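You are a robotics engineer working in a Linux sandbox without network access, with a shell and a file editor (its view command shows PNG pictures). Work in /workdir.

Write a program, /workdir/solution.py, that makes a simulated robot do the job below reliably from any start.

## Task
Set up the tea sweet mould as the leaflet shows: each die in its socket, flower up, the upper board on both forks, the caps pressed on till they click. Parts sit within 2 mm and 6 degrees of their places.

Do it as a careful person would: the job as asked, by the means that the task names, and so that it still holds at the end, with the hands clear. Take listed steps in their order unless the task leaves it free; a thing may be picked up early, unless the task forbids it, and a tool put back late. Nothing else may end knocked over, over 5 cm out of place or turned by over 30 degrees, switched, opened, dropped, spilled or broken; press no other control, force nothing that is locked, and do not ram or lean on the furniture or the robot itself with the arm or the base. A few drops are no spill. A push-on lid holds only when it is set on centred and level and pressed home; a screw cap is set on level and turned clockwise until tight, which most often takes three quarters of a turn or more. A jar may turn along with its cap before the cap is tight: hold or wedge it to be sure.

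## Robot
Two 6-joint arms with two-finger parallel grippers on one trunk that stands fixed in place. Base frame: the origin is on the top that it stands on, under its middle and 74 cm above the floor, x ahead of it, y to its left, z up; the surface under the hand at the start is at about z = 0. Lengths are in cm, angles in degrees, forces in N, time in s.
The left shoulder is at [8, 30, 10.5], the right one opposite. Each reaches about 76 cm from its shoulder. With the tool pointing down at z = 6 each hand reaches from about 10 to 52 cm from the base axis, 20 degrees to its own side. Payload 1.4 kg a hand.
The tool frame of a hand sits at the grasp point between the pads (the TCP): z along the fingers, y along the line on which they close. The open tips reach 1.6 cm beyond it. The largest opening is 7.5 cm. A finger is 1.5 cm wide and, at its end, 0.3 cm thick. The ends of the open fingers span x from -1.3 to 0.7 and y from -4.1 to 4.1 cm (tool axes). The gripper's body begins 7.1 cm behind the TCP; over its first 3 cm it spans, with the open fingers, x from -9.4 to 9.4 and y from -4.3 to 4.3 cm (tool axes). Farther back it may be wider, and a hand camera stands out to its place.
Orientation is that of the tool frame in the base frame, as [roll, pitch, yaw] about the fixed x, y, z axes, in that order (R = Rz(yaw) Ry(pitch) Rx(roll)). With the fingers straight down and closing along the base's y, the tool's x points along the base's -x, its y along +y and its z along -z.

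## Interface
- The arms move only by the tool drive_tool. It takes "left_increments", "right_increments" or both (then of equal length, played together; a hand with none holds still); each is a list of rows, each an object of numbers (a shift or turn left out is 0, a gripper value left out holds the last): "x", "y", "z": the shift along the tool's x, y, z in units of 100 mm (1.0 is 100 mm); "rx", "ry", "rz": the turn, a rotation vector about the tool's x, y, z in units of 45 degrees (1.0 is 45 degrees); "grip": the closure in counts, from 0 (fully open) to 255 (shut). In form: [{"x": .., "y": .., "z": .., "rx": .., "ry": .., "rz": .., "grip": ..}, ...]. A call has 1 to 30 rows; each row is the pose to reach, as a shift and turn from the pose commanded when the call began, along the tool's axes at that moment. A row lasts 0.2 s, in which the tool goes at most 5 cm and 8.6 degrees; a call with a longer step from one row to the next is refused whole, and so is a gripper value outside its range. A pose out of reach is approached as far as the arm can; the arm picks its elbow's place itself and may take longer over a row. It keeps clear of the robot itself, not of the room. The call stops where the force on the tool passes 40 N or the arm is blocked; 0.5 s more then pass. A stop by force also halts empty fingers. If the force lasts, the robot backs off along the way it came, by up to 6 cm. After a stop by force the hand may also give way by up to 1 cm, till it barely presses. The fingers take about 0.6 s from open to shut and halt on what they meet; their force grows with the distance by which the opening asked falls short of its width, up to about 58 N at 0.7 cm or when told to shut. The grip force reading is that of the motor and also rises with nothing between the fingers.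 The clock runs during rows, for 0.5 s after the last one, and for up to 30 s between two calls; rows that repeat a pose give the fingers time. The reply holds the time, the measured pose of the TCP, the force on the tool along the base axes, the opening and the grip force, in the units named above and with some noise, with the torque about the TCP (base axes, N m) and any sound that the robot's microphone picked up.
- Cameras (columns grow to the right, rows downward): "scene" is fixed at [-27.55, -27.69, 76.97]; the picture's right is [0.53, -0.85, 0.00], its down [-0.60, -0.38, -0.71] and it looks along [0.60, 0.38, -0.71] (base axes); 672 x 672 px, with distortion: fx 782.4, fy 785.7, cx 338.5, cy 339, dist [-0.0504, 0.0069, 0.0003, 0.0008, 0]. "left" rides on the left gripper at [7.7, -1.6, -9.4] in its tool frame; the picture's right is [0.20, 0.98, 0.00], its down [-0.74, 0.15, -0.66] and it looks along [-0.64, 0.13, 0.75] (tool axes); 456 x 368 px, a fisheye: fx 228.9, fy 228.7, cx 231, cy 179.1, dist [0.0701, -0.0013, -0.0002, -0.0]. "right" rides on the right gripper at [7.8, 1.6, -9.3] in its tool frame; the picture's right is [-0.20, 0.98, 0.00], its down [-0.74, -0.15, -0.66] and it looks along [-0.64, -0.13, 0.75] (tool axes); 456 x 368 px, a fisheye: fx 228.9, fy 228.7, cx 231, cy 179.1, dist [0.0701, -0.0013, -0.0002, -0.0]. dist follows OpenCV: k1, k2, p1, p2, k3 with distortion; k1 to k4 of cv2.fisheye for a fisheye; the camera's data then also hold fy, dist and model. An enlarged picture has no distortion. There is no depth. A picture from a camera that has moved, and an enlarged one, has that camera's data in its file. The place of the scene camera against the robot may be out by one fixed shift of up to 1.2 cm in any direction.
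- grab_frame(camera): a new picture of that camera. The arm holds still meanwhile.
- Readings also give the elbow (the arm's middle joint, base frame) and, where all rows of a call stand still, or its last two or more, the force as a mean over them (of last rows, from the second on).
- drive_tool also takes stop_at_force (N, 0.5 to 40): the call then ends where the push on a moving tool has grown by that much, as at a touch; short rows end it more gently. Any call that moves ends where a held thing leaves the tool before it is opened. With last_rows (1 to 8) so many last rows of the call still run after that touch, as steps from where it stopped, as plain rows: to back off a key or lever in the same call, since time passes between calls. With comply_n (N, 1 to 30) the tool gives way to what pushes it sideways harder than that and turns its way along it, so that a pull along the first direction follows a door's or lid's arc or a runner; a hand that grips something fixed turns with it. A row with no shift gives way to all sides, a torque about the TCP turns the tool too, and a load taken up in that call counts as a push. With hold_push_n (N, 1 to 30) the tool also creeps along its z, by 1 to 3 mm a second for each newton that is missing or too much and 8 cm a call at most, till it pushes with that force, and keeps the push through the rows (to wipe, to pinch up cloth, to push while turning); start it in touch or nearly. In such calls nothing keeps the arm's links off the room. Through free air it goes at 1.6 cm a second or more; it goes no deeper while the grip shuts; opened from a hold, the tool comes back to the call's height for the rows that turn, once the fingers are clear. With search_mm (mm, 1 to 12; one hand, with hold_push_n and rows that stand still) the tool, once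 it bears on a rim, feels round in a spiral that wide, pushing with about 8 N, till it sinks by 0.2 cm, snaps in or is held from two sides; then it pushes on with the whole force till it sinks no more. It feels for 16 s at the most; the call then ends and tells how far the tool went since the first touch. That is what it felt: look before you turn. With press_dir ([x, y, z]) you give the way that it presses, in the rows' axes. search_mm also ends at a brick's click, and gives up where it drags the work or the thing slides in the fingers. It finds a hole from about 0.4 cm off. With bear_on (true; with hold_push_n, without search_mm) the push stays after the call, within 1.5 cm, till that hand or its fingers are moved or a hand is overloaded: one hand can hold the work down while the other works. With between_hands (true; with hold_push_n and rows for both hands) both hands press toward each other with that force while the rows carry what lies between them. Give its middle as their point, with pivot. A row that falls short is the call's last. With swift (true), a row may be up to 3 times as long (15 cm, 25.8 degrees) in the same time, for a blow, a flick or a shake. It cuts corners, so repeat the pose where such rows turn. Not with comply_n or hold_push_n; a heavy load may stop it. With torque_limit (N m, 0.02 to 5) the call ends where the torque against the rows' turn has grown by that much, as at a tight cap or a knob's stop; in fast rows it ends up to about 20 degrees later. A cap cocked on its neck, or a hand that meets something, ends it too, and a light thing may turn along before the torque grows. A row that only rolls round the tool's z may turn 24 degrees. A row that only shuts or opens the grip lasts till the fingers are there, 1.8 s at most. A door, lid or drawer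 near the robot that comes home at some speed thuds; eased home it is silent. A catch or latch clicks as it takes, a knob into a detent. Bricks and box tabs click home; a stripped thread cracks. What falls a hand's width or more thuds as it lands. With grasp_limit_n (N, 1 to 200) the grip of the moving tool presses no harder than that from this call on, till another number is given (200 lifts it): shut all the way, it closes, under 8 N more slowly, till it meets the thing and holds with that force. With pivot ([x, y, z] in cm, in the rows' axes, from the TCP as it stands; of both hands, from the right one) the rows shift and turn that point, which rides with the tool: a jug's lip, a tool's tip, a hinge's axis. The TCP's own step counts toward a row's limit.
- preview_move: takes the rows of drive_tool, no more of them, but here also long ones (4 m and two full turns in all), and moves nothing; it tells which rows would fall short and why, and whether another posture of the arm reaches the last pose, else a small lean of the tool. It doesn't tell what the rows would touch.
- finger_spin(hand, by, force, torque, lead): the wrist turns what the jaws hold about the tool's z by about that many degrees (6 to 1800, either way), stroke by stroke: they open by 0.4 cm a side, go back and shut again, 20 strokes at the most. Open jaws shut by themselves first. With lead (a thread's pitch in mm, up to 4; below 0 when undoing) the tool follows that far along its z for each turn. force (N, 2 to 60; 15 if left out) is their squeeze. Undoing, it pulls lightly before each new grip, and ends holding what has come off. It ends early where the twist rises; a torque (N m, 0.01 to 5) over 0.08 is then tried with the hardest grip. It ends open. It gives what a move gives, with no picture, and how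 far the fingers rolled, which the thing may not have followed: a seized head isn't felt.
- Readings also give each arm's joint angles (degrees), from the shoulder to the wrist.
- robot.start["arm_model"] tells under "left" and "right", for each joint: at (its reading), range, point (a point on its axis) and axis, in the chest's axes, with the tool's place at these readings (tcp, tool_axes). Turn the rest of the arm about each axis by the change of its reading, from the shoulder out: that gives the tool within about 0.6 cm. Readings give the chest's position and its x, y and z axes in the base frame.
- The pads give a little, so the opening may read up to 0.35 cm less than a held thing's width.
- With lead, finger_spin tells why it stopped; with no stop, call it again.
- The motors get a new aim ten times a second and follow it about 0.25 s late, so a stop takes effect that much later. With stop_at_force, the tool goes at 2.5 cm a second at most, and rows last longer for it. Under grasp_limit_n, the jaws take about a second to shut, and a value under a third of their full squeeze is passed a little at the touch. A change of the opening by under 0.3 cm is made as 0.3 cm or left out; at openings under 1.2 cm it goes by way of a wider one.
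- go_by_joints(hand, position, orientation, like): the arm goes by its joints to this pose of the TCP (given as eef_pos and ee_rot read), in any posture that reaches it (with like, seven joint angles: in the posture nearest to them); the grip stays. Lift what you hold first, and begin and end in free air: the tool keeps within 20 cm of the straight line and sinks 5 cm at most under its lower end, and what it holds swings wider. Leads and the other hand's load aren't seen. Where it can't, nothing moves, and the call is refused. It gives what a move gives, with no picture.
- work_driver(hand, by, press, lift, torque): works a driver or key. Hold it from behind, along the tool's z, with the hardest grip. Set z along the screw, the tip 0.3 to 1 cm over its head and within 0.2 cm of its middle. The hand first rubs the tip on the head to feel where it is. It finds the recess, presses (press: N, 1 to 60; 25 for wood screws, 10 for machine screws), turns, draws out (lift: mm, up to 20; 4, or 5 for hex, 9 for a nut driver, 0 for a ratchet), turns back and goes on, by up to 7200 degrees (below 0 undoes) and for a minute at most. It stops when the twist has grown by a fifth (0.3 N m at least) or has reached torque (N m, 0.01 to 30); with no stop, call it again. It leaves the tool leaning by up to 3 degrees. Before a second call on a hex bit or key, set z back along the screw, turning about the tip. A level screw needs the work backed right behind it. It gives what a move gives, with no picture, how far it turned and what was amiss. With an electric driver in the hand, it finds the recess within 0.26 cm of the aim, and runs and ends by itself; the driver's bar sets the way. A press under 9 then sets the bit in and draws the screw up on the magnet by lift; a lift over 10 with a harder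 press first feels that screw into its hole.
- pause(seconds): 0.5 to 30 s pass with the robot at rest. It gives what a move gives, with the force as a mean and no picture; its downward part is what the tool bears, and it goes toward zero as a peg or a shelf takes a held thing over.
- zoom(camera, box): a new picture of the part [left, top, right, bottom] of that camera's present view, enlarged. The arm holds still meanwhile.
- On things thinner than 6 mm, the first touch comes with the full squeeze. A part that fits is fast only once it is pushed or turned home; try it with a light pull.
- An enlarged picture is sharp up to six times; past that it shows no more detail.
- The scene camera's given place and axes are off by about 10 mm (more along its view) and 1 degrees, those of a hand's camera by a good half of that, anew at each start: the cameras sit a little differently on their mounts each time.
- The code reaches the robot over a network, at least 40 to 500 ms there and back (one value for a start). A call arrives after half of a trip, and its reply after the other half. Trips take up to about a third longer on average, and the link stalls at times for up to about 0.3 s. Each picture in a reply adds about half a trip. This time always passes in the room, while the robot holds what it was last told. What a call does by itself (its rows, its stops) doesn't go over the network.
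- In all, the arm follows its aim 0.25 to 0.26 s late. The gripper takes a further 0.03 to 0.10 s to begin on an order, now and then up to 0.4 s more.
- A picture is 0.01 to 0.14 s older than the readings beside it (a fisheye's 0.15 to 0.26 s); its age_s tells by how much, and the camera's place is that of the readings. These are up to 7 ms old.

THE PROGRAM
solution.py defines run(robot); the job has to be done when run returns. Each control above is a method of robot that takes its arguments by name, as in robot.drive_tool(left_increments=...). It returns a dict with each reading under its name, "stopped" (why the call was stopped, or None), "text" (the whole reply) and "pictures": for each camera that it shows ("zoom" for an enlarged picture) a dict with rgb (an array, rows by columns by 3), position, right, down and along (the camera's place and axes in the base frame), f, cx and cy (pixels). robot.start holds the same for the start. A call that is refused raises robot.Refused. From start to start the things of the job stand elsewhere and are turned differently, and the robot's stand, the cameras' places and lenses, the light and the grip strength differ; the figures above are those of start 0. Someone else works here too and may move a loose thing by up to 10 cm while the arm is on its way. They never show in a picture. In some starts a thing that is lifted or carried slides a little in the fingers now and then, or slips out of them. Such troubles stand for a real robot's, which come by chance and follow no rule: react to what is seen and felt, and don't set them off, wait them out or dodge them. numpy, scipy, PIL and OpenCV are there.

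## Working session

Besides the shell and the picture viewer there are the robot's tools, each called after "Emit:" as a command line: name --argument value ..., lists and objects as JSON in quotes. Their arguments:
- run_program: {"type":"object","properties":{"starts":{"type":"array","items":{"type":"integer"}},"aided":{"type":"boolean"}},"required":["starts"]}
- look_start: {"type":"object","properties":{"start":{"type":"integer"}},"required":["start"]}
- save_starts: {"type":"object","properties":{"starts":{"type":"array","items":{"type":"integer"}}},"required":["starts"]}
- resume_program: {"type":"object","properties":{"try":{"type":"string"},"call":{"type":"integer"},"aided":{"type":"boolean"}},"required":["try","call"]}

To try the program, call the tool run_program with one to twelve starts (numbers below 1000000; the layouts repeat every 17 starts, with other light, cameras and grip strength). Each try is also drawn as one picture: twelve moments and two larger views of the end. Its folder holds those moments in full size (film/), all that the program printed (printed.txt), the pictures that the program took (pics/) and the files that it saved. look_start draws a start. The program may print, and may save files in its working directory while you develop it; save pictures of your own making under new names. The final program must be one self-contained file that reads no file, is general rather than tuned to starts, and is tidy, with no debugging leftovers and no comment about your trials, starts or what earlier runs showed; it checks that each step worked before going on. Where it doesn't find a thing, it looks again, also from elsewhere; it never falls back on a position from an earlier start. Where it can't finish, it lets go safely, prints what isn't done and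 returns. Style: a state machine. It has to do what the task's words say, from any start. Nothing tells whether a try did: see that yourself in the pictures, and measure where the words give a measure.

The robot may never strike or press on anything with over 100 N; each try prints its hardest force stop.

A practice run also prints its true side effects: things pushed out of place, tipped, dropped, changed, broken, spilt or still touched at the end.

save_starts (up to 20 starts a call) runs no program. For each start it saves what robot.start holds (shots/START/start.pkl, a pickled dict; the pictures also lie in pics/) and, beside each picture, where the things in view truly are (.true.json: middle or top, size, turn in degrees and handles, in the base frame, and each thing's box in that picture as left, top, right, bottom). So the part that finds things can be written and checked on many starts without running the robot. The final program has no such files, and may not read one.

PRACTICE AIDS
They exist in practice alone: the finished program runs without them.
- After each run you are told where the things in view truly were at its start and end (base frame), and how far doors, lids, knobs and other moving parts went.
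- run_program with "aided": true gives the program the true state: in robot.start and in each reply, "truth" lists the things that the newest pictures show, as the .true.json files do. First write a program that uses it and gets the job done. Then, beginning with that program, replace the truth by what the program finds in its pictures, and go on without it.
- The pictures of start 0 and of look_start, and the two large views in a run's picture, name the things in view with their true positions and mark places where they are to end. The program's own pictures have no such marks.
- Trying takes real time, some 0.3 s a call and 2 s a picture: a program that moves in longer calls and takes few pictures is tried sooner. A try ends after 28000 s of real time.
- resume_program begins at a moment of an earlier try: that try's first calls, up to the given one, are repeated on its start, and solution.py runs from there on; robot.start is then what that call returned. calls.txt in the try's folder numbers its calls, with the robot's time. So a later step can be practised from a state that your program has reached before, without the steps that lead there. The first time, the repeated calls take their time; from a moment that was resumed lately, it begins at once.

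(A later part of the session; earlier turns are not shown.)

```bash
cd /workdir && cat parts/h_moves.py parts/g_arm.py && sed -n 1,189p parts/f_plan.py
```

```text
# ---------------------------------------------------------------- choosing moves

STEPS = dict.fromkeys(DIES, 2) | {'fork': 3, 'upper': 4, 'cap': 5}  # as the leaflet numbers them


class Seat:
    """A part's place on the lower board, and the shifts from there by which the part comes in.

    The part hovers at the first shift and is lined up at the second. Each further one takes it past an edge.
    """

    def __init__(self, name, kind, place, way, leeway=0.3):
        self.name, self.kind, self.place, self.way, self.leeway = name, kind, place, np.array(way, float), leeway

    def lifts(self, board):
        """The shifts in the base frame that the hand has to reach, with the lower board at this pose."""
        return self.way[1::-1] @ (board @ self.place)[:3, :3].T

    def misplacement(self, T):
        """How a part at T, in the lower board's frame, is off this place."""
        options = inv(self.place) @ T @ SHAPES[self.kind].symmetries
        return options[np.trace(options, axis1=1, axis2=2).argmax()]

    def foot_shifts(self, T):
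        foot = ring(SHAPES[self.kind].outline, 0)
        return apply(self.misplacement(T), foot) - foot

    def misfit(self, T):
        """Under 1 if the part sits in this place."""
        off = twist(self.misplacement(T))
        return max(*abs(off[:3]) / self.leeway, norm(off[3:]) / (12 * DEG), self.foot_shifts(T)[:, 2].max() / 0.36)


SEATS = [Seat(f'{kind} die', kind, shift(die[1], 0, SOCKET_FLOOR), np.outer((4.5, 1.45, -0.25), UP))
         for kind, die in DIES.items()]
SEATS.append(Seat('upper board', 'upper', shift(z=UPPER_Z), np.outer((5.2, 4.1, 2.7, 1.6, -0.25), UP)))
for end_name, end_turn in (('diamond', turn('z', 0)), ('round', turn('z', math.pi))):
    SEATS.append(Seat(f'fork by the {end_name} die', 'fork', end_turn @ shift(FORK_X, 0, BOARD_TOP),
                      [(0.4, 0, 6.6), (0.4, 0, 5.5), (0.4, 0, 4.3), (0.4, 0, 3.1), (0.05, 0, 0.8), (-0.04, 0, -0.25)],
                      (0.14, 0.3, 0.25)))
    SEATS.append(Seat(f'cap by the {end_name} die', 'cap', end_turn @ shift(POST_X, 0, CAP_Z),
                      np.outer((3.0, 1.45, -0.25), UP)))

PICK_SPARE, RELEASE_SPARE = 1.8, 0.9  # by how much the fingers open wider than a thing
REGRASP_COST = 6.0


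class Move:
    """One pick and place: to a seat, or to a pose on the table from where the thing is gripped anew."""

    def __init__(self, cost, thing, hand, grasp, width, target):
        self.cost, self.thing, self.hand, self.grasp, self.width, self.target = cost, thing, hand, grasp, width, target
        self.cameras = [hand]  # those that watch the thing go in
        self.sliding = False  # whether the thing needs no lifting


def table_spots(world, thing):
    """Poses, clear of everything, at which a thing may be set down."""
    random, space = world.random, Space(world, HANDS[0], thing)
    rests = [rest for rest in thing.shape.rests if tilt_of(rest) < tilt_of(world.pose(thing)) + 40 * DEG]
    poses = []
    for _ in range(1500):
        x, y, yaw = random.uniform((14, -46, 0), (44, 46, 2 * math.pi))
        T = flat_pose(x, y * random.choice((0.4, 1)), yaw) @ rests[random.integers(len(rests))]
        points = apply(T, thing.shape.skin)
        if world.on_table(points, 6).all() and box_set_distance(points, space.boxes + space.robot_boxes).min() > 3:
            poses.append(T)
            if len(poses) == 60 * len(rests):
                break
    return poses


def plan_move(world, thing, seats, direct=True, regrasp=False):
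    """The easiest first move that takes a thing toward one of the seats."""
    shape, now = thing.shape, world.pose(thing)
    tools, widths, costs = (np.array(column) for column in zip(*shape.grasps))
    grasps = shape.symmetries[:, None] @ tools
    spaces = [Space(world, hand, thing) for hand in HANDS]

    def efforts(T, spare, lifts=(HOVER * UP,)):
        """By hand, symmetry and grasp."""
        gaps = np.tile(np.minimum(widths + spare, OPEN), len(grasps))
        return np.array([space.effort((T @ grasps).reshape(-1, 4, 4), gaps, lifts).reshape(grasps.shape[:2])
                         for space in spaces])

    board, targets = world.pose(world.lower), list(seats)
    onward = 1.5 * np.array([efforts(board @ seat.place, RELEASE_SPARE, seat.lifts(board)).min(1) for seat in seats])
    onward += costs
    if regrasp:
        spots = table_spots(world, thing)
        at_spot = np.array([efforts(T, PICK_SPARE).min(1) for T in spots]).reshape(-1, *onward.shape[1:])
        targets += spots
        for _ in range(3):
            rest_of_way = (at_spot + onward.min(0)).min((1, 2), keepdims=True)
            onward = np.vstack([onward[:len(seats)], at_spot + costs + rest_of_way + REGRASP_COST])
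    if not direct:
        onward[:len(seats)] = np.inf
    total = efforts(now, PICK_SPARE) + onward[:, :, None]
    target, hand, symmetry, grasp = np.unravel_index(total.argmin(), total.shape)
    return Move(total.min(), thing, HANDS[hand], grasps[symmetry, grasp], widths[grasp], targets[target])


# ---------------------------------------------------------------- moving

LAG = np.array([0.11, 0.2, 0.2, 0.16, 0.17, 0.16]) * DEG  # by which friction holds a joint behind its command
STIFFNESS = np.array([80, 80, 80, 10, 10, 10]) * 100  # of the joints, in N cm a radian
MOST_LEAD = np.array([1, 2, 2, 4, 4, 3]) * DEG


class Setback(Exception):
    """A step didn't work out."""


def subdivided(path):
    return np.vstack([np.linspace(a, b, 12) for a, b in zip(path, path[1:])])


class Arm:
    def __init__(self, world, hand):
        self.world, self.belief, self.hand = world, world.belief, hand
        self.command = read_pose(world.robot.start, hand)
        self.goal = self.q  # the readings at which the last move was to end
        self.side = np.zeros(6)  # the way in which each joint was last driven
        self.lead = np.zeros(6)  # by which the command runs ahead to bear the load
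        self.clicked = False  # whether a click has been heard since the fingers last moved
        self.adrift = True  # whether the robot's commanded pose may differ from ours

    @property
    def q(self):
        return self.belief.readings[self.hand]

    @property
    def tool(self):
        return self.belief.pose(self.hand)

    def _send(self, commands, gaps=None):
        rows = []
        for i, command in enumerate(commands):
            step = twist(inv(self.command) @ command) / np.repeat((10, 45 * DEG), 3)
            rows.append(dict(zip(('x', 'y', 'z', 'rx', 'ry', 'rz'), map(float, step))))
            if gaps is not None:
                rows[-1]['grip'] = round(255 * float(np.clip(1 - gaps[i] / OPEN, 0, 1)))
        reply = self.world.robot.drive_tool(**{self.hand + '_increments': rows})
        self.world.read(reply)
        self.clicked |= bool(re.search('snap|click', str(reply.get('heard'))))
        short = [re.match(r'row (\d+)', str(text)) for key, text in reply.items() if 'out of reach' in key]
        self.command = commands[int(short[0][1]) - 1 if any(short) else -1]
        if reply['stopped']:
            self.command = read_pose(reply, self.hand)
        if reply['stopped'] or short:
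            self.adrift = True
            raise Setback(reply['stopped'] or 'a pose was out of reach')

    def _play(self, path):
        """Commands these joint angles, one in a row, with rows put in where a step is too long."""
        low, high = joint_limits(self.hand)
        poses = tool_pose(self.hand, np.clip(path, low + DEG / 2, high - DEG / 2))
        commands = []
        for before, after in zip([self.command, *poses], poses):
            step = twist(inv(before) @ after)
            count = int(max(norm(step[:3]) / 4.8, norm(step[3:]) / (8.3 * DEG))) + 1
            commands += [blend(before, after, (row + 1) / count) for row in range(count)]
        for start in range(0, len(commands), 30):
            self._send(commands[start:start + 30])

    def anchor(self):
        """Makes the pose that the robot holds for commanded agree with ours again. Needs free air."""
        angles = Rotation.from_matrix(self.command[:3, :3]).as_euler('xyz', True)
        try:
            self.world.read(self.world.robot.go_by_joints(
                hand=self.hand, position=self.command[:3, 3].tolist(), orientation=angles.tolist()))
            self.adrift = False
        except self.world.robot.Refused:
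            self.command = tool_pose(self.hand, self.q + LAG * self.side + self.lead)

    def follow(self, path, pace):
        """Passes the joint readings of the path, by at most the pace in a row, allowing for friction and load."""
        path = subdivided(path)
        tools = tool_pose(self.hand, path)
        steps = np.maximum(norm(np.diff(tools[:, :3, 3], axis=0)), 30 * norm(rotvec(inv(tools[:-1]) @ tools[1:])))
        way = np.r_[0, np.cumsum(steps + 1e-9)]
        time = np.linspace(0, 1, math.ceil(1.5 * way[-1] / pace) + 2)
        share = time - np.sin(2 * math.pi * time) / (4 * math.pi)
        path = np.array([np.interp(share * way[-1], way, angles) for angles in path.T]).T
        commands = []
        for before, q, done in zip(path, path[1:], share[1:]):
            self.side = np.clip(self.side + (q - before) / (0.04 * DEG), -1, 1)
            commands.append(q + LAG * self.side + self.lead)
        self.goal = path[-1]
        self._play(commands + commands[-1:])

    def learn(self):
        """Takes in by how much the last move, in free air, fell short. A small miss is mostly chance."""
        miss = norm((tool_pose(self.hand, self.goal) - tool_pose(self.hand, self.q))[:3, 3])
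        gain = 0.35 + 0.6 * ramp(miss, 0.25, 0.6)
        self.lead = np.clip(self.lead + gain * (self.goal - self.q), -MOST_LEAD, MOST_LEAD)
        self.goal = self.q

    def cross(self, path, pace=3.8):
        """Follows a path through free air. If it is stopped, other than by a lost load, the arm goes back."""
        try:
            self.follow(path, pace)
        except Setback:
            if self.world.gap[self.hand] > SHUT:
                path = subdivided(path)
                self.follow([self.q, *path[max(norm(path - self.q).argmin() - 1, 0)::-1]], pace / 2)
            raise

    def travel(self, goal, pace=3.8):
        """Goes round the obstacles to these joint readings."""
        if not joint_room(self.hand, goal) > 0:
            raise Setback('a pose is out of reach')
        if abs(goal - self.q).max() > 1.5 * DEG:
            path = Space(self.world, self.hand).route(goal)
            if path is None:
                raise Setback('no way is free')
            note('travel', self.hand, len(path), goal / DEG)  # dev
            self.cross(path, pace)
        if self.adrift:
            self.anchor()

    def glide(self, tool, pace=1.0):
        """Takes the tool straight to a true pose."""
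        start = self.tool
        path = self.belief.joints(self.hand, np.array([blend(start, tool, share) for share in np.linspace(0, 1, 6)]))
        if np.isnan(path).any():
            raise Setback('a pose is out of reach')
        low, high = joint_limits(self.hand)
        self.follow(np.clip(path - path[0] + self.q, low + DEG, high - DEG), pace)

    def lift(self, height, pace=1.0):
        """Takes the tool straight up, or by the shoulder if that is out of reach."""
        tool = shift(z=height) @ self.tool
        if np.isnan(self.belief.joints(self.hand, tool)).any():
            tool = self.belief.links(self.hand, self.q - (0, height / 55, 0, 0, 0, 0))[-1]
        self.glide(tool, pace)

    def push(self, point, forces, torques=0.0, most_travel=math.inf):
        """Leans on a point with these forces and torques (N cm), one in a row. The last stays till the next move.

        They are scaled down if the tool would travel too far, should the point give way.
        """
        bends = np.c_[forces, np.cross(point, forces) + torques] @ joint_twists(self.hand, self.q) / STIFFNESS
        travel = norm((tool_pose(self.hand, self.q + bends) - tool_pose(self.hand, self.q))[:, :3, 3]).max()
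        self._play(self.q + self.lead + bends * min(most_travel / travel, 1))

    def ease(self):
        """Lets what the hand holds rest on its support, under a slight push."""
        self.lead = np.zeros(6)
        self.push(self.tool[:3, 3], [-1.5 * UP] * 2)

    def grip(self, *gaps):
        """Takes the fingers through these openings, one in a row."""
        self._send([self.command] * (len(gaps) + 1), [*gaps, gaps[-1]])
        self.lead, self.clicked = np.zeros(6), False


# ---------------------------------------------------------------- planning

HOVER = 4.5  # the hand comes down on a thing, and leaves it, over this height
ROOMY = 2.2  # clearance that is enough on the way


def box_distance(points, half, rounding):
    x, y, z = np.moveaxis(abs(points) - half + (rounding, rounding, 0), -1, 0)
    side = np.hypot(np.maximum(x, 0), np.maximum(y, 0)) + np.minimum(np.maximum(x, y), 0) - rounding
    return np.hypot(np.maximum(side, 0), np.maximum(z, 0)) + np.minimum(np.maximum(side, z), 0)


def finger_balls():
    """Balls (x, y, z, radius) that stand for the shut fingers but their very ends, with a margin."""
    levels, *sides = np.array(FINGER_ROOM).T
    balls = []
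    for z in (1.0, 0.3, -0.5, -1.5, -2.6, -3.7, -5.2):
        x0, x1, _, thick = (np.interp(z, levels, side) for side in sides)
        for x in np.linspace(x0 + thick / 2, x1 - thick / 2, math.ceil((x1 - x0) / (0.5 + thick * 0.7)) + 1):
            balls += [(x, y, z, thick / 2 + 0.07 * (1 - z)) for y in (-thick / 2, thick / 2)]
    return np.array(balls)


FINGER_BALLS = finger_balls()
HAND_BALLS = np.array([(x, y, -7.8, 2.2) for x in (-8, -4.5, -1) for y in (-2.8, 0, 2.8)]
                      + [(-4.4, 0, z, 3.9) for z in (-11, -14.5, -18)]
                      + [(1.5, 0, -12, 2.0), (4.5, -0.5, -11.5, 2.4), (8.1, -1.6, -10.7, 2.4)])  # the left hand's
LINK_BALLS = (np.array([(0, 0, 15, 5.0), (0, 0, 21, 5.5), (0, 0, 27, 6.0)]),
              np.array([(-6, 0, z, 5.2) for z in (2, 8, 14, 19, 24.5)]),
              np.array([(-6.2, 0, 7.2, 5.0), (-3.5, 0, 2, 5.0)]))


def joint_room(hand, q):
    """The least angle that is left to a joint's limit, or to the stretched arm; below 0 if out of reach."""
    low, high = joint_limits(hand)
    low[2] = 30 * DEG
    low[0], high[0] = max(low[0], -135 * DEG), min(high[0], 135 * DEG)
    return np.nan_to_num(np.minimum(q - low, high - q).min(-1), nan=-1)


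def box_set_distance(points, boxes):
    """From each point to the nearest of the boxes, up to 11."""
    result = np.full(points.shape[:-1], 11.0)
    x, y, z = np.moveaxis(points, -1, 0).astype(np.float32)
    for T, half, rounding in boxes:
        reach = abs(T[:3, :3]) @ half + 11
        near = (z < T[2, 3] + reach[2]) & (abs(x - T[0, 3]) < reach[0]) & (abs(y - T[1, 3]) < reach[1])
        result[near] = np.minimum(result[near], box_distance(apply(inv(T), points[near]), half, rounding))
    return result


def place_boxes(body, T, margin=0.0):
    return [(T @ frame, half + margin, rounding + margin) for frame, half, rounding in body.boxes]


def wall_boxes(leaflet):
    """Where the wall may be: behind the leaflet and roughly in line with it, but not where the hands are parked."""
    hands = np.vstack([apply(tool_pose(hand, parked(hand)), [(0, 0, 0), (-9, 0, -7), (-11, 0, -17)]) for hand in HANDS])
    return [box for T in leaflet @ turn('z', np.array([-8, 8]) * DEG)
            for box in place_boxes(WALL, T @ shift(y=max(13, apply(inv(T), hands)[:, 1].max() + 7.5)))]


class Space:
    """The room in which one arm moves, or in which it is to work on a thing while the other arm is parked."""

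    def __init__(self, world, hand, work=None):
        self.belief, self.hand, self.gap, self.random = world.belief, hand, world.gap[hand], world.random
        self.failures = [q for side, q in work.failures if side == hand] if work else []
        self.caution = max(1 - 0.12 * work.impasses, 0.7) if work else 1  # scales the room left round the hand
        other = OTHER[hand]
        bodies = world.robot_bodies({other: parked(other) if work else self.belief.readings[other]})
        if world.laden(other):  # that hand is yet to come down
            bodies += [(body, shift(z=-HOVER) @ T) for body, T in bodies]
        bodies += [(FOOT_ROOM, pose(arm_base(side))) for side in HANDS]
        self.robot_boxes = [box for body, T in bodies for box in place_boxes(body, T)]
        self.robot_boxes += place_boxes(MAST, np.eye(4), 4 * (self.caution - 0.7))
        if world.leaflet.known:
            self.boxes = wall_boxes(levelled(world.pose(world.leaflet)))
        else:
            self.boxes = place_boxes(LEAFLET_ROOM, np.eye(4))
        self.load = np.zeros((0, 4))
        for thing in world.things:
            if thing is work or not thing.known:
                continue
            if world.holder(thing) == hand:
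                self.load = np.pad(apply(self.belief.pose(thing.name, hand), thing.shape.skin), ((0, 0), (0, 1)))
            else:
                doubt = math.sqrt(self.belief.doubt(thing.name, hand).diagonal()[:3].max())
                margin = 0 if work else np.clip(1.5 * doubt - 0.8, 0, 3)
                self.boxes += place_boxes(thing.shape, world.pose(thing), margin)

    def _clearances(self, q, gaps):
        """For each row of joint readings, how clear the arm and its load are of the things, and of the robot."""
        links = self.belief.links(self.hand, q)
        balls = np.vstack([FINGER_BALLS, HAND_BALLS * (1, SIDE[self.hand], 1, self.caution), self.load])
        points = apply(links[-1], balls[:, :3])
        opening = links[-1][:, :3, 1] * np.reshape(gaps, (-1, 1)) / 2
        points[:, :len(FINGER_BALLS)] += np.sign(FINGER_BALLS[:, 1:2]) * opening[:, None]
        frame, half, _ = LINKS[0].boxes[0]
        upper_arm = (box_distance(apply(inv(links[0] @ frame), points), half, 1.5) - balls[:, 3]).min(1)
        points = np.hstack([points] + [apply(T, link[:, :3]) for T, link in zip(links, LINK_BALLS)])
        radii = np.vstack([balls, *LINK_BALLS])[:, 3]
        return ((np.minimum(box_set_distance(points, self.boxes), points[..., 2]) - radii).min(1),
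                np.minimum((box_set_distance(points, self.robot_boxes) - radii).min(1), upper_arm))

    def clearance(self, q):
        return np.minimum(*self._clearances(q, self.gap))

    def effort(self, tools, gaps, lifts, lenient=False):
        """How awkward each tool pose is to reach, along with the poses shifted from it by the lifts."""
        stages = [self.belief.joints(self.hand, pose(lift) @ tools) for lift in [np.zeros(3), *lifts]]
        room = np.min([joint_room(self.hand, q) for q in stages], 0)
        tilt = np.arccos(np.clip(-tools[:, 2, 2], -1, 1))
        good = (room > (0 if lenient else 4 * DEG)) & (tilt < 65 * DEG) & (abs(tools[:, 2, 1]) < 0.55)
        clear = np.full((2, len(tools)), 11.0)
        for q in (stages[0], stages[-1]):
            for chunk in np.array_split(np.flatnonzero(good), good.sum() // 2000 + 1):
                clear[:, chunk] = np.minimum(clear[:, chunk], self._clearances(q[chunk], gaps[chunk]))
            good &= clear.min(0) > (-0.15 if lenient else 0.15)
        cost = (tilt / (30 * DEG)) ** 2 + 8 * abs(tools[:, 2, 1]) + 3 * ramp(room, 18 * DEG, 4 * DEG) ** 2 \
            + 4 * ramp(clear[0], 0.75, 0.15) ** 2 + 5 * ramp(clear[1], 3.0, 0.5) \
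            + 0.1 * stages[0][:, 5] ** 2 + ramp(stages[0][:, 2], 80 * DEG, 30 * DEG)
        for q in self.failures:
            cost += 3 * ramp(norm(stages[0] - q), 45 * DEG, 10 * DEG)
        return np.where(good, cost, np.inf)

    def route(self, goal):
        """Joint readings to pass on the way to the goal, or None."""
        ends = np.array([self.belief.readings[self.hand], goal])
        scale = np.array([40, 40, 35, 25, 18, 10])  # roughly how far each joint moves the hand
        snug = np.minimum(self.clearance(ends), ROOMY) - 0.15
        care = 1.0

        def free(q):
            needed = (snug + 0.1 * care ** 2 * norm((q[:, None] - ends) * scale)).min(1)
            return self.clearance(q) > np.minimum(needed, care * ROOMY)

        def passable(a, b):
            return free(np.linspace(a, b, int(norm((b - a) * scale) / 0.7) + 2)).all()

        if passable(*ends):
            return ends
        random = self.random
        for count, care in ((300, 1.0), (900, 1.0), (900, 0.6)):
            share = np.clip(random.uniform(-0.5, 1.5, (count, 3)), 0, 1)[:, [0, 1, 1, 1, 2, 2]]
            share[::2] = share[::2, :1]
            detours = (random.normal(size=(count, 6)) - (0, 1, 0.5, 0, 0, 0)) * random.uniform(1, 4, (count, 1)) ** 2
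            nodes = ends[0] + share * (ends[1] - ends[0]) + detours / scale
            raised = random.uniform((-40, 35, 10, -10), (20, 130, 85, 10), (count // 10, 4)) * DEG
            nodes[:4 * len(raised), 1:5] = np.tile(raised, (4, 1))
            nodes = nodes[joint_room(self.hand, nodes) > 2 * DEG]
            nodes = np.vstack([ends, nodes[free(nodes)]])
            lengths = norm((nodes[:, None] - nodes) * scale) ** 1.1 + 3
            checked = {}
            for _ in range(count // 2):
                total, before = dijkstra(lengths, indices=1, return_predecessors=True)
                if np.isinf(total[0]):
                    break
                path = [0]
                while path[-1] != 1:
                    path.append(before[path[-1]])
                for a, b in zip(path, path[1:]):
                    if (a, b) not in checked:
                        checked[a, b] = passable(nodes[a], nodes[b])
                    if not checked[a, b]:
                        lengths[a, b] = lengths[b, a] = np.inf
                        lengths[max(a, b)] += 0.5
                if all(checked[step] for step in zip(path, path[1:])):
                    return nodes[path]
        return None

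    def viewpoints(self, points, solids, distance, slope):
        """Joint readings, the best first, at which the camera sees the points from about this distance and slope."""
        low, high = joint_limits(self.hand)
        target = points.mean(0)
        q = self.random.uniform(low, high, (40000, 6)) * (0.35, 0.7, 1, 1, 0.6, 0.95)
        q[:, 0] += math.atan2(*(target - arm_base(self.hand))[1::-1])
        q = q[(joint_room(self.hand, q) > 5 * DEG) & (abs(q[:, 1:4].sum(1) - 160 * DEG) < 50 * DEG)]
        cameras = self.belief.links(self.hand, q)[-1] @ self.belief.value[self.hand + ' camera']
        sight = target - cameras[:, :3, 3]
        aim = (cameras[:, :3, :3] @ unit((0, -0.4, 1)) * unit(sight)).sum(1)
        cost = 40 * (1 - aim) + abs(norm(sight) - distance) / 6 + 3 * abs(np.arcsin(-unit(sight)[:, 2]) - slope) \
            + 0.3 * norm(q - self.belief.readings[self.hand])
        best = np.argsort(cost)[:250]
        best = best[(self.clearance(q[best]) > ROOMY + 1.5) & (aim[best] > 0.9)][:40]
        shown = np.array([1 - hidden(points, eye, solids).mean() for eye in cameras[best, :3, 3]])
        return q[best[np.argsort(cost[best] - 8 * shown)]]
```

```bash
cd /workdir && grep -n -i "fork" parts/b_shapes.py; cat dev/exp11.py; cat build.sh
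```

```text
182:FORK_HEIGHT = 1.6
183:FORK_X = 15.85
185:UPPER_Z = BOARD_TOP + FORK_HEIGHT
232:def fork_shape():
235:    shape = Shape('yellow', outline, FORK_HEIGHT)
236:    shape.add_loft([ring(outline, 0.04), ring(outline, FORK_HEIGHT - 0.04)])
238:        shape.add_solid(prism(rectangle(*box), 0.04, FORK_HEIGHT - 0.04))
239:    shape.add_box(-3.1, 3.1, -1.7, 1.7, 0, FORK_HEIGHT)
240:    shape.slot = [np.array([(x, y, FORK_HEIGHT) for x in np.linspace(-2.7, -1.3, 8) for y in lines])
244:            shape.add_grasps((x, 0, FORK_HEIGHT + 0.1), heading, 3.4, range(-40, 55, 5), cost)
246:            shape.add_grasps((0, prong, FORK_HEIGHT), heading + 90 * DEG, 6.2, range(-40, 55, 5), 3.0)
314:SHAPES.update(fork=fork_shape(), cap=cap_shape(), upper=upper_shape(), lower=lower_shape(), leaflet=leaflet_shape())


# practice: forks are left 4.5 mm out until the first cap has clicked
_slide0, _press0 = Job.slide, Job.press
for _s in SEATS:
    if _s.kind == 'fork': _s.way[:, 0] = 0.45; _s.leeway = (0.9, 0.3, 0.25)
def slide(job): return _slide0(job) if job.move.sliding else job.release
def press(job):
    for s in SEATS:
        if s.kind == 'fork': s.leeway = (0.14, 0.3, 0.25)
    job.checked_step = 0
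    return _press0(job)
Job.slide, Job.press = slide, press
#!/bin/bash
# ./build.sh [stop-state] -> dev build with logging;  ./build.sh final -> clean build
cd /workdir
if [ "$1" = final ]; then cat parts/*.py | grep -v '# dev$' > solution.py
else (cat parts/*.py dev/hooks.py; echo "STOP_AT = '$1'") > solution.py; fi
python -c "import solution" && (python -m pyflakes solution.py 2>/dev/null; wc -l solution.py)
```

```bash
cd /workdir && sed -n 170,300p parts/b_shapes.py; grep -n "def add_grasps" -A12 parts/b_shapes.py; cat dev/why.py | head -40
```

```text
            others = [(self.parts[j][0].colour, solid) for j in range(len(solids)) if j != i for solid in solids[j]]
            *edges, kinds = shape.visible(T @ place, [*(solid for _, solid in others), *blockers],
                                          [solid for colour, solid in others if colour == shape.colour])
            found.append((*edges, np.where((kinds == BODY) & (shape.colour != self.colour), PART, kinds)))
        return tuple(np.concatenate(column) for column in zip(*found))


OPEN, SHUT = 7.5, 1.0
PAD = 0.55  # the middle of what the fingertips hold lies this far beyond the TCP
DIE_HEIGHT = 4.0
BOARD_TOP = 3.6
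SOCKET_FLOOR = 2.6
FORK_HEIGHT = 1.6
FORK_X = 15.85
UPPER_HEIGHT = 2.4
UPPER_Z = BOARD_TOP + FORK_HEIGHT
CAP_Z = UPPER_Z + UPPER_HEIGHT
CAP_HEIGHT = 2.1
POST_X = 14.3
POST_TOP = 8.65

# outline, place along the board, turns that leave it the same, petals, half sizes of the flower
DIES = {
    'round': (polygon(16, 1.6), -9.6, 16, 16, (1.3, 1.3)),
    'square': (rectangle(-1.3, 1.3, -1.3, 1.3), -4.8, 4, 4, (1.05, 1.05)),
    'oval': (polygon(12, 1.2, 1.9), 0.0, 2, 10, (0.9, 1.47)),
    'hexagonal': (polygon(6, 1.7), 4.8, 6, 6, (1.18, 1.18)),
    'diamond': (polygon(4, 1.5, 2.0), 9.6, 2, 4, (1.11, 1.48)),
}


def die_shape(kind):
    outline, _, turns, petals, size = DIES[kind]
    shape = Shape('yellow', outline, DIE_HEIGHT, turns)
    rings = [ring(outline, 0, -0.1), ring(outline, 0.1), ring(outline, DIE_HEIGHT - 0.1),
             ring(outline, DIE_HEIGHT, -0.1)]
    shape.add_loft(rings)
    shape.add_solid(np.vstack(rings))
    x, y = outline.max(0)
    shape.add_box(-x, x, -y, y, 0, DIE_HEIGHT, 0 if kind == 'square' else 1.1)
    half = min(0.305, 0.48 * math.tan(math.pi / petals))
    petal = np.array([(0.21, 0), (0.57, -half), (1, 0), (0.57, half)])
    for i in range(petals):
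        shape.add_patch(petal @ turn('z', 2 * math.pi * i / petals)[:2, :2].T * size, DIE_HEIGHT, PAINT)
    normals = side_normals(outline)
    depths = (normals * outline).sum(1)
    for normal, depth in list(zip(normals, depths))[:len(outline) // turns]:
        heading = math.atan2(normal[1], normal[0])
        if depth > depths.min() + 0.01:
            continue
        shape.add_rest(turn('y', 90 * DEG) @ turn('z', -heading), depth)
        ways = [(heading + 90 * DEG, 2 * depth, 0.0)]
        if kind in ('oval', 'hexagonal'):
            ways.append((heading, np.ptp(outline @ (-normal[1], normal[0])), 1.0 if kind == 'oval' else 4.0))
        for way, width, cost in ways:
            for z, extra in ((2.7, 0.0), (1.4, 1.0)):
                shape.add_grasps(UP * z, way, width, range(-180, 180, 5), cost + extra)
                shape.add_grasps(UP * z, way, width, np.r_[-150:-29:10, 30:151:10], cost + extra + 1.5, 0.55)
    shape.add_rest(turn('y', math.pi), DIE_HEIGHT / 2)
    return shape


def fork_shape():
    outline = np.array([(3.1, -1.7), (3.1, 1.7), (-3.1, 1.7), (-3.1, 0.65), (-0.95, 0.65),
                        (-0.95, -0.65), (-3.1, -0.65), (-3.1, -1.7)])
    shape = Shape('yellow', outline, FORK_HEIGHT)
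    shape.add_loft([ring(outline, 0.04), ring(outline, FORK_HEIGHT - 0.04)])
    for box in ((-0.95, 3.1, -1.7, 1.7), (-3.1, 3.1, 0.65, 1.7), (-3.1, 3.1, -1.7, -0.65)):
        shape.add_solid(prism(rectangle(*box), 0.04, FORK_HEIGHT - 0.04))
    shape.add_box(-3.1, 3.1, -1.7, 1.7, 0, FORK_HEIGHT)
    shape.slot = [np.array([(x, y, FORK_HEIGHT) for x in np.linspace(-2.7, -1.3, 8) for y in lines])
                  for lines in ((-0.35, 0, 0.35), (-1.3, -1, 1, 1.3))]
    for heading in (0, math.pi):
        for x, cost in ((0.9, 0.0), (2.1, 4.0)):
            shape.add_grasps((x, 0, FORK_HEIGHT + 0.1), heading, 3.4, range(-40, 55, 5), cost)
        for prong in (-1.15, 1.15):
            shape.add_grasps((0, prong, FORK_HEIGHT), heading + 90 * DEG, 6.2, range(-40, 55, 5), 3.0)
    return shape


def cap_shape():
    profile = ((1.24, 0), (1.3, 0.06), (1.3, 1.7), (1.1, 1.9), (0.6, 2.05), (0.1, CAP_HEIGHT))
    shape = Shape('red', polygon(12, 1.3), CAP_HEIGHT, 24)
    shape.add_loft([ring(polygon(32, r), z) for r, z in profile])
    shape.add_solid(np.vstack([ring(polygon(16, r), z) for r, z in profile]))
    shape.add_box(-1.3, 1.3, -1.3, 1.3, 0, CAP_HEIGHT, 1.3)
    shape.add_rest(turn('y', 90 * DEG), 1.3)
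    shape.add_rest(turn('y', math.pi), CAP_HEIGHT / 2)
    shape.add_grasps(UP * 1.4, 0, 2.6, range(-120, 125, 5))
    shape.add_grasps(UP * 0.85, 0, 2.6, range(125, 240, 5))
    return shape


def upper_shape():
    outline = rectangle(-16, 16, -2.8, 2.8)
    shape = Shape('wood', outline, UPPER_HEIGHT, spacing=0.2)
    shape.add_loft([ring(outline, 0), ring(outline, UPPER_HEIGHT)])
    shape.add_block(-16, 16, -2.8, 2.8, 0, UPPER_HEIGHT)
    for hole, x, *_ in DIES.values():
        shape.add_patch(hole + (x, 0), UPPER_HEIGHT, RIM, 0.08)
    for x in (-POST_X, POST_X):
        shape.add_patch(polygon(10, 0.7) + (x, 0), UPPER_HEIGHT, RIM)
    for x in range(-8, 9, 2):
        for heading in (0, math.pi):
            shape.add_grasps((x, 0, 1.3), heading, 5.6, range(-25, 45, 5), (x / 5) ** 2)
    return shape


def lower_shape():
    outline = rectangle(-17.8, 17.8, -3.6, 3.6)
    shape = Shape('wood', outline, BOARD_TOP, spacing=0.2)
    shape.add_loft([ring(outline, 0), ring(outline, BOARD_TOP)])
    shape.add_solid(prism(outline, 0, BOARD_TOP - 0.05))
    shape.add_box(-17.8, 17.8, -3.6, 3.6, 0, BOARD_TOP)
    for hole, x, *_ in DIES.values():
        shape.add_patch(hole + (x, 0), BOARD_TOP, RIM, 0.17)
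    profile = ((0.6, BOARD_TOP), (0.6, 7.35), (0.47, 7.5), (0.4, 7.51), (0.4, 8.4), (0.25, POST_TOP))
    for end in (-1, 1):
        x = end * POST_X
        post = [ring(polygon(16, r) + (x, 0), z) for r, z in profile]
        shape.add_loft(post, DETAIL, first=1)
        shape.add_solid(np.vstack(post[:2])[::2])
        shape.add_solid(np.vstack(post[3:])[::2])
        shape.add_box(x - 0.6, x + 0.6, -0.6, 0.6, 0, POST_TOP, 0.6)
        for side in (-1, 1):
            rail = rectangle(-2, 2, -0.41, 0.41) + (end * 15.35, side * 2.16)
            rings = [ring(rail, BOARD_TOP), ring(rail, BOARD_TOP + 0.25), ring(rail, BOARD_TOP + 0.4, -0.15)]
            shape.add_loft(rings, DETAIL)
            shape.add_solid(np.vstack(rings))
    return shape

101:    def add_grasps(self, point, heading, width, tilts, cost=0.0, aside=0.0):
102-        """Grasps with the pads on both sides of the point, tilted about the line on which they close.
103-
104-        They are shifted by aside toward the side from which the hand comes.
105-        """
106-        for tilt in np.array(tilts) * DEG:
107-            lean = np.clip(math.sin(tilt) / 0.6, -1, 1)
108-            tool = pose(point) @ turn('z', heading) @ shift(-aside * lean) @ turn('y', math.pi - tilt)
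109-            self.grasps.append((tool @ shift(z=-PAD - 0.3 * abs(lean)), width, cost))
110-
111-    def add_edge(self, a, b, face_a, face_b, kind, outward=None):
112-        count = max(1, round(norm(b - a) / self.spacing))
113-        rows = np.empty((count, 5, 3))
from fake import *
import fake
def setup(i):
    fake.LAY=layout(i); j=Job(Fake(i)); DEV['job']=j; j.world.scan(None); return j,j.world
if __name__=='__main__':
  for a in sys.argv[1:]:
    i,name=a.split(':'); j,w=setup(int(i)); th=next(t for t in w.things if t.name.startswith(name)); sh=th.shape
    tools,widths,costs=(np.array(c) for c in zip(*sh.grasps)); G=(w.pose(th)@sh.symmetries[:,None]@tools).reshape(-1,4,4); gaps=np.tile(np.minimum(widths+PICK_SPARE,OPEN),len(sh.symmetries))
    print(a,w.pose(th)[:3,3])
    for h in HANDS:
        sp=Space(w,h,th); rows=[]
        q0=w.belief.joints(h,G); q1=w.belief.joints(h,shift(z=HOVER)@G); room=np.minimum(joint_room(h,q0),joint_room(h,q1))/DEG
        for k in np.flatnonzero((room>-14)&(G[:,2,2]<-.3)):
            c0,c1=(np.min(sp._clearances(q[k][None],gaps[k:k+1])) for q in (q0,q1)); rows.append((min(room[k]/10,c0,c1),room[k],c0,c1,np.arccos(-G[k,2,2])/DEG,*q0[k]/DEG))
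        for r in sorted(rows)[::-1][:4]: print(' ',h,np.array(r[1:]))
```

```bash
cd /workdir && for s in 9 11; do echo == $s; ./n $s | awk '$1>=505' | grep -E "PLAN|JUDGED fork|SETBACK|slide|gap|grasp error" | cut -c1-150; cat runs/026_start$s/printed.txt | tail -3; done; cat dev/hooks.py | head -60
```

```text
== 9
507 699s JUDGED fork by the round die True 4.66 [6.5 -0.6 0.1 -0.0 -0.1 -1.0]
514 716s JUDGED fork by the diamond die True 3.28 [4.6 0.4 0.1 -0.1 -0.1 -0.4]
514 716s PLAN fork 1 left 7.67 slide 0
525 731s grasp error [0.0 0.1 -0.1 -0.3 0.1 0.2]
526 733s gap 3.29 3.40
526 733s STATE slide
532 740s JUDGED fork by the diamond die True 3.50 [4.9 0.0 -0.3 -0.1 -0.1 -0.3]
532 740s SETBACK the fork by the diamond die is not in its place
540 758s JUDGED fork by the round die None 4.65 [6.5 -0.6 0.1 -0.0 -0.1 -0.9]
546 772s JUDGED fork by the diamond die None 3.54 [5.0 0.1 -0.3 -0.2 -0.0 -0.2]
546 772s PLAN fork 1 left 13.70 slide 0
557 786s grasp error [-0.6 0.2 0.4 0.0 0.1 0.4]
558 788s gap 3.25 3.40
558 788s STATE slide
564 795s JUDGED fork by the diamond die True 4.46 [6.2 -0.0 -0.2 -0.0 0.0 -0.5]
564 795s SETBACK the fork by the diamond die is not in its place
572 811s JUDGED fork by the round die True 4.66 [6.5 -0.6 0.1 -0.0 -0.1 -0.9]
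578 822s JUDGED fork by the diamond die True 4.24 [5.9 -0.1 -0.2 0.0 0.1 -0.5]
578 822s PLAN fork 1 left 17.95 slide 0
578 822s PLAN fork 2 left inf slide 0
Not done: the fork by the diamond die is not in its place.
Not done: the cap by the diamond die is not in its place.
Not done: the fork by the round die is not in its place.
== 11
509 721s JUDGED fork by the diamond die True 3.42 [4.8 -0.0 0.1 0.1 -0.1 0.1]
510 721s PLAN fork 1 right 6.05 slide 0
519 733s grasp error [-0.3 -0.2 0.4 -0.1 -0.1 0.3]
520 735s gap 3.30 3.40
520 735s STATE slide
526 742s JUDGED fork by the diamond die True 1.33 [1.9 -0.7 0.0 0.1 -0.1 -0.1]
526 742s SETBACK the fork by the diamond die is not in its place
534 756s JUDGED fork by the round die True 2.65 [3.7 -0.3 -0.1 -0.1 0.1 0.1]
539 766s JUDGED fork by the diamond die True 1.32 [1.8 -0.5 0.1 0.1 0.0 -0.2]
540 766s PLAN fork 1 right 7.83 slide 0
540 766s PLAN fork 2 left 5.32 slide 0
550 782s grasp error [-0.0 -0.5 0.4 -0.2 -0.1 0.1]
551 784s gap 3.30 3.40
551 784s STATE slide
557 790s JUDGED fork by the round die True 0.66 [0.9 0.2 -0.6 0.1 0.6 -0.5]
557 790s PLAN fork 1 right 7.83 slide 0
Not done: the fork by the diamond die is not in its place.
Not done: the cap by the round die is not in its place.


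# ---- development hooks
import pickle, time, traceback, os
DEV = dict(n=0, t=0.0, log=[], lines=[], fits=[], job=None, t0=time.time())
def tw(T): x = twist(T); return np.r_[x[:3] * 10, x[3:] / DEG]
def _fmt(a):
    if isinstance(a, np.ndarray): return '[' + ' '.join('%.1f' % v for v in a.ravel()) + ']'
    if isinstance(a, (float, np.floating)): return '%.2f' % a
    return str(a)
def note(*a, fit=None):
    s = '%d %.0fs ' % (DEV['n'], DEV['t']) + ' '.join(map(_fmt, a))
    if fit is not None:
        s += ' F%d q%.2f p%.2f e%.0f s%.0f ' % (len(DEV['fits']), fit.quality, fit.paint, fit.expected, fit.sharpness) + _fmt(tw(from_twist(fit.offset)))
        X, _, _, k = fit._edges()
        DEV['fits'].append([(p.call, p.pixels(X).astype(np.float32), k.astype(np.int8)) for p in fit.pictures])
        DEV.setdefault('refit', []).append(dict(line=s, kind=next((n for n, v in SHAPES.items() if v is fit.shape), None), parts=[(next(n for n, v in SHAPES.items() if v is a), b) for a, b in getattr(fit.shape, 'parts', [])[1:]], lenience=fit.lenience, guess=fit.guess, doubt=fit.doubt, pose=fit.pose, error=fit.error,
            blockers=[b.astype(np.float32) for b in fit.blockers], backdrop=[b.astype(np.float32) for b in fit.backdrop], calls=[p.call for p in fit.pictures], table=fit.pictures[0].table_colour))
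    if a[0] == 'STATE':
        w = DEV['job'].world
        DEV.setdefault('states', []).append((DEV['n'], a[1], {t.name: w.pose(t) for t in w.things if t.known}))
        if a[1] == STOP_AT: raise SystemExit
    DEV['lines'].append(s)
_init = Picture.__init__
def _pinit(self, data, *a): _init(self, data, *a); self.call = data.get('call')
Picture.__init__ = _pinit
class _Rec:
    def __init__(s, r): s.r = r; s.start = r.start; s.Refused = r.Refused; s.keep('start', {}, r.start)
    def keep(s, name, k, r):
        for c, p in r.get('pictures', {}).items(): p['call'] = '%03d_%s' % (DEV['n'], c)
        DEV['t'] = r.get('time', DEV['t'])
        DEV['log'].append((name, k, {**r, 'pictures': {c: {a: b for a, b in p.items() if a != 'rgb'} for c, p in r.get('pictures', {}).items()}}))
    def __getattr__(s, name):
        def f(**k):
            try: r = getattr(s.r, name)(**k)
            except s.Refused as e:
                DEV['n'] += 1; DEV['log'].append((name, k, str(e))); raise
            DEV['n'] += 1; s.keep(name, k, r)
            odd = {a: b for a, b in r.items() if not a.startswith(('left_', 'right_', 'chest', 'taken')) and 'joints allow' not in a and 'times; it' not in a and a not in ('text', 'time', 'pictures', 'truth') and b is not None}
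            if odd: note('REPLY', odd)
            return r
        return f
def run(robot):
    try:
        DEV['job'] = Job(_Rec(robot)); DEV['job'].run()
    except SystemExit: pass
    except Exception:
        note('CRASH', traceback.format_exc()); raise
    finally:
        note('END', 'cpu', time.process_time(), 'wall', time.time() - DEV['t0'])
        open('notes.txt', 'w').write('\n'.join(DEV['lines']) + '\n')
        pickle.dump({k: DEV.get(k) for k in ('log', 'fits', 'states', 'refit')}, open('log.pkl', 'wb'))
```

```bash
cd /workdir/dev && cat fake.py | head -90; grep -n "def loose" -A4 ../parts/e_world.py; grep -n "class Thing" -A16 ../parts/e_world.py
```

```text
"""fake.py N [N..] : run the state machine with perfect sight and a kinematic robot. N>=100: layout N%100 mirrored/jittered; option topple=KIND:REST"""
from lib import *
import json,collections
from lib import _Rec
def layout(i):
    out={}
    for f in glob.glob('/workdir/shots/%d/pics/*.true.json'%(i%100))+glob.glob('/workdir/dev/layouts/%d.json'%(i%100)):
        for t in json.load(open(f))['things']:
            kind=next(k for k in SHAPES if k in t['name']); out[kind,round(t['centre'][0]),round(t['centre'][1])]=(kind,flat_pose(*t['centre'][:2],t['yaw']*DEG))
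    return list(out.values())
class Fake:
    class Refused(Exception): pass
    def __init__(s,i):
        s.start=pickle.load(open('../shots/%d/start.pkl'%(i%100),'rb')); s.T={h:read_pose(s.start,h) for h in HANDS}; s.g={h:7.5 for h in HANDS}; s.t=0
    def reply(s):
        r={'stopped':None,'text':'','time':s.t}
        for h in HANDS: r.update({h+'_eef_pos':s.T[h][:3,3],h+'_ee_rot':Rotation.from_matrix(s.T[h][:3,:3]).as_euler('xyz',True),h+'_finger_gap':s.g[h]})
        return r
    def pause(s,seconds): return s.reply()
    def go_by_joints(s,**k): return s.reply()
    def drive_tool(s,**k):
        (h,rows),=k.items(); h=h.split('_')[0]; T0=s.T[h]; assert 0<len(rows)<=30,len(rows); s.t+=1+.2*len(rows)
        for row in rows:
            T=T0@from_twist(np.array([row[a] for a in ('x','y','z','rx','ry','rz')])*np.repeat((10,45*DEG),3)); d=twist(inv(s.T[h])@T)
            assert norm(d[:3])<5 and norm(d[3:])<8.6*DEG,d; s.T[h]=T
            if 'grip' in row: s.g[h]=DEV['job'].move.width if row['grip']==255 else 7.5*(1-row['grip']/255)
        r=s.reply()
        if 'STATE press' in DEV['lines'][-1]: r['heard']='snap'
        return r
class V:
    def __init__(s,c): s.camera=c; s.frame=c+' camera'
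def scan(w,view,near=None):
    w.belief.covariance*=.01
    for t in w.things:
        if not t.known:
            if t.name not in w.belief.value:
                j=[k for k,_ in LAY].index(t.kind); w.belief.set(t.name,LAY.pop(j)[1],spread(.1,1))
            t.known=True
World.grab=lambda w,c:V(c); World.enlarge=lambda *a:[]; World.see_fingers=World.track=lambda *a,**k:True; World.scan=scan
LAG*=0; World.unseen=lambda w,v,p:p
_lg=Job.let_go
def lg(j,support):
    _lg(j,support); n=j.move.thing.name; T=j.belief.value[n]
    if support: j.belief.value[n]=j.move.target.place.copy()
    else: T[2,3]=j.move.target[2,3]
Job.let_go=lg
import builtins,lib; lib.print=lambda *a:None; lib.MOST_SETBACKS=2
for a in [a for a in sys.argv[1:] if a.isdigit() and __name__=='__main__']:
    i=int(a); LAY=layout(i); DEV.update(n=0,lines=[],log=[]); rng=np.random.default_rng(i)
    if i>=100: LAY=[(k,T if k in('leaflet','lower') else T@turn('z',math.pi*rng.integers(2) if k=='upper' else rng.uniform(0,7))) for k,T in LAY]
    if 'topple' in sys.argv: LAY=[(k,T@SHAPES[k].rests[rng.integers(len(SHAPES[k].rests))]) for k,T in LAY]
    if len(LAY)!=12: print(i,'incomplete',len(LAY)); continue
    t=time.time(); DEV['job']=j=Job(_Rec(Fake(i))); j.run()
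    pl=[l.split(' PLAN ')[1].split() for l in DEV['lines'] if 'PLAN' in l]
    print(i,'cpu %.0f sim %.0f'%(time.time()-t,DEV['t']),' '.join('%s:%s%.0f/%.0f%s'%(p[0][:3],p[2][0].upper(),float(p[3]),float(p[-1]),'>T' if p[4]=='table' else '') for p in pl),dict(collections.Counter(l.split('SETBACK')[1] for l in DEV['lines'] if 'SETBACK' in l)),flush=True)
78:    def loose(self):
79-        return [thing for thing in self.things if thing.known and not thing.seat and not self.holder(thing)]
80-
81-    def robot_bodies(self, postures):
82-        """The robot's bodies with their poses. Of the arms, only those count whose joint readings are given."""
18:class Thing:
19-    def __init__(self, name, kind):
20-        self.name, self.kind, self.shape = name, kind, SHAPES[kind]
21-        self.known = False
22-        self.seat = None  # the place on the mould where it has been seen to sit
23-        self.clicked = False
24-        self.may_have_fallen = False
25-        self.failures = []  # the hands and joint readings at which work on it went wrong
26-        self.impasses = 0  # how often no move was found for it
27-
28-
29-class View:
30-    """A camera's whole picture."""
31-
32-    def __init__(self, camera, data):
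33-        self.camera, self.frame, self.picture = camera, camera + ' camera', Picture(data)
34-        self.enlarged = []
```

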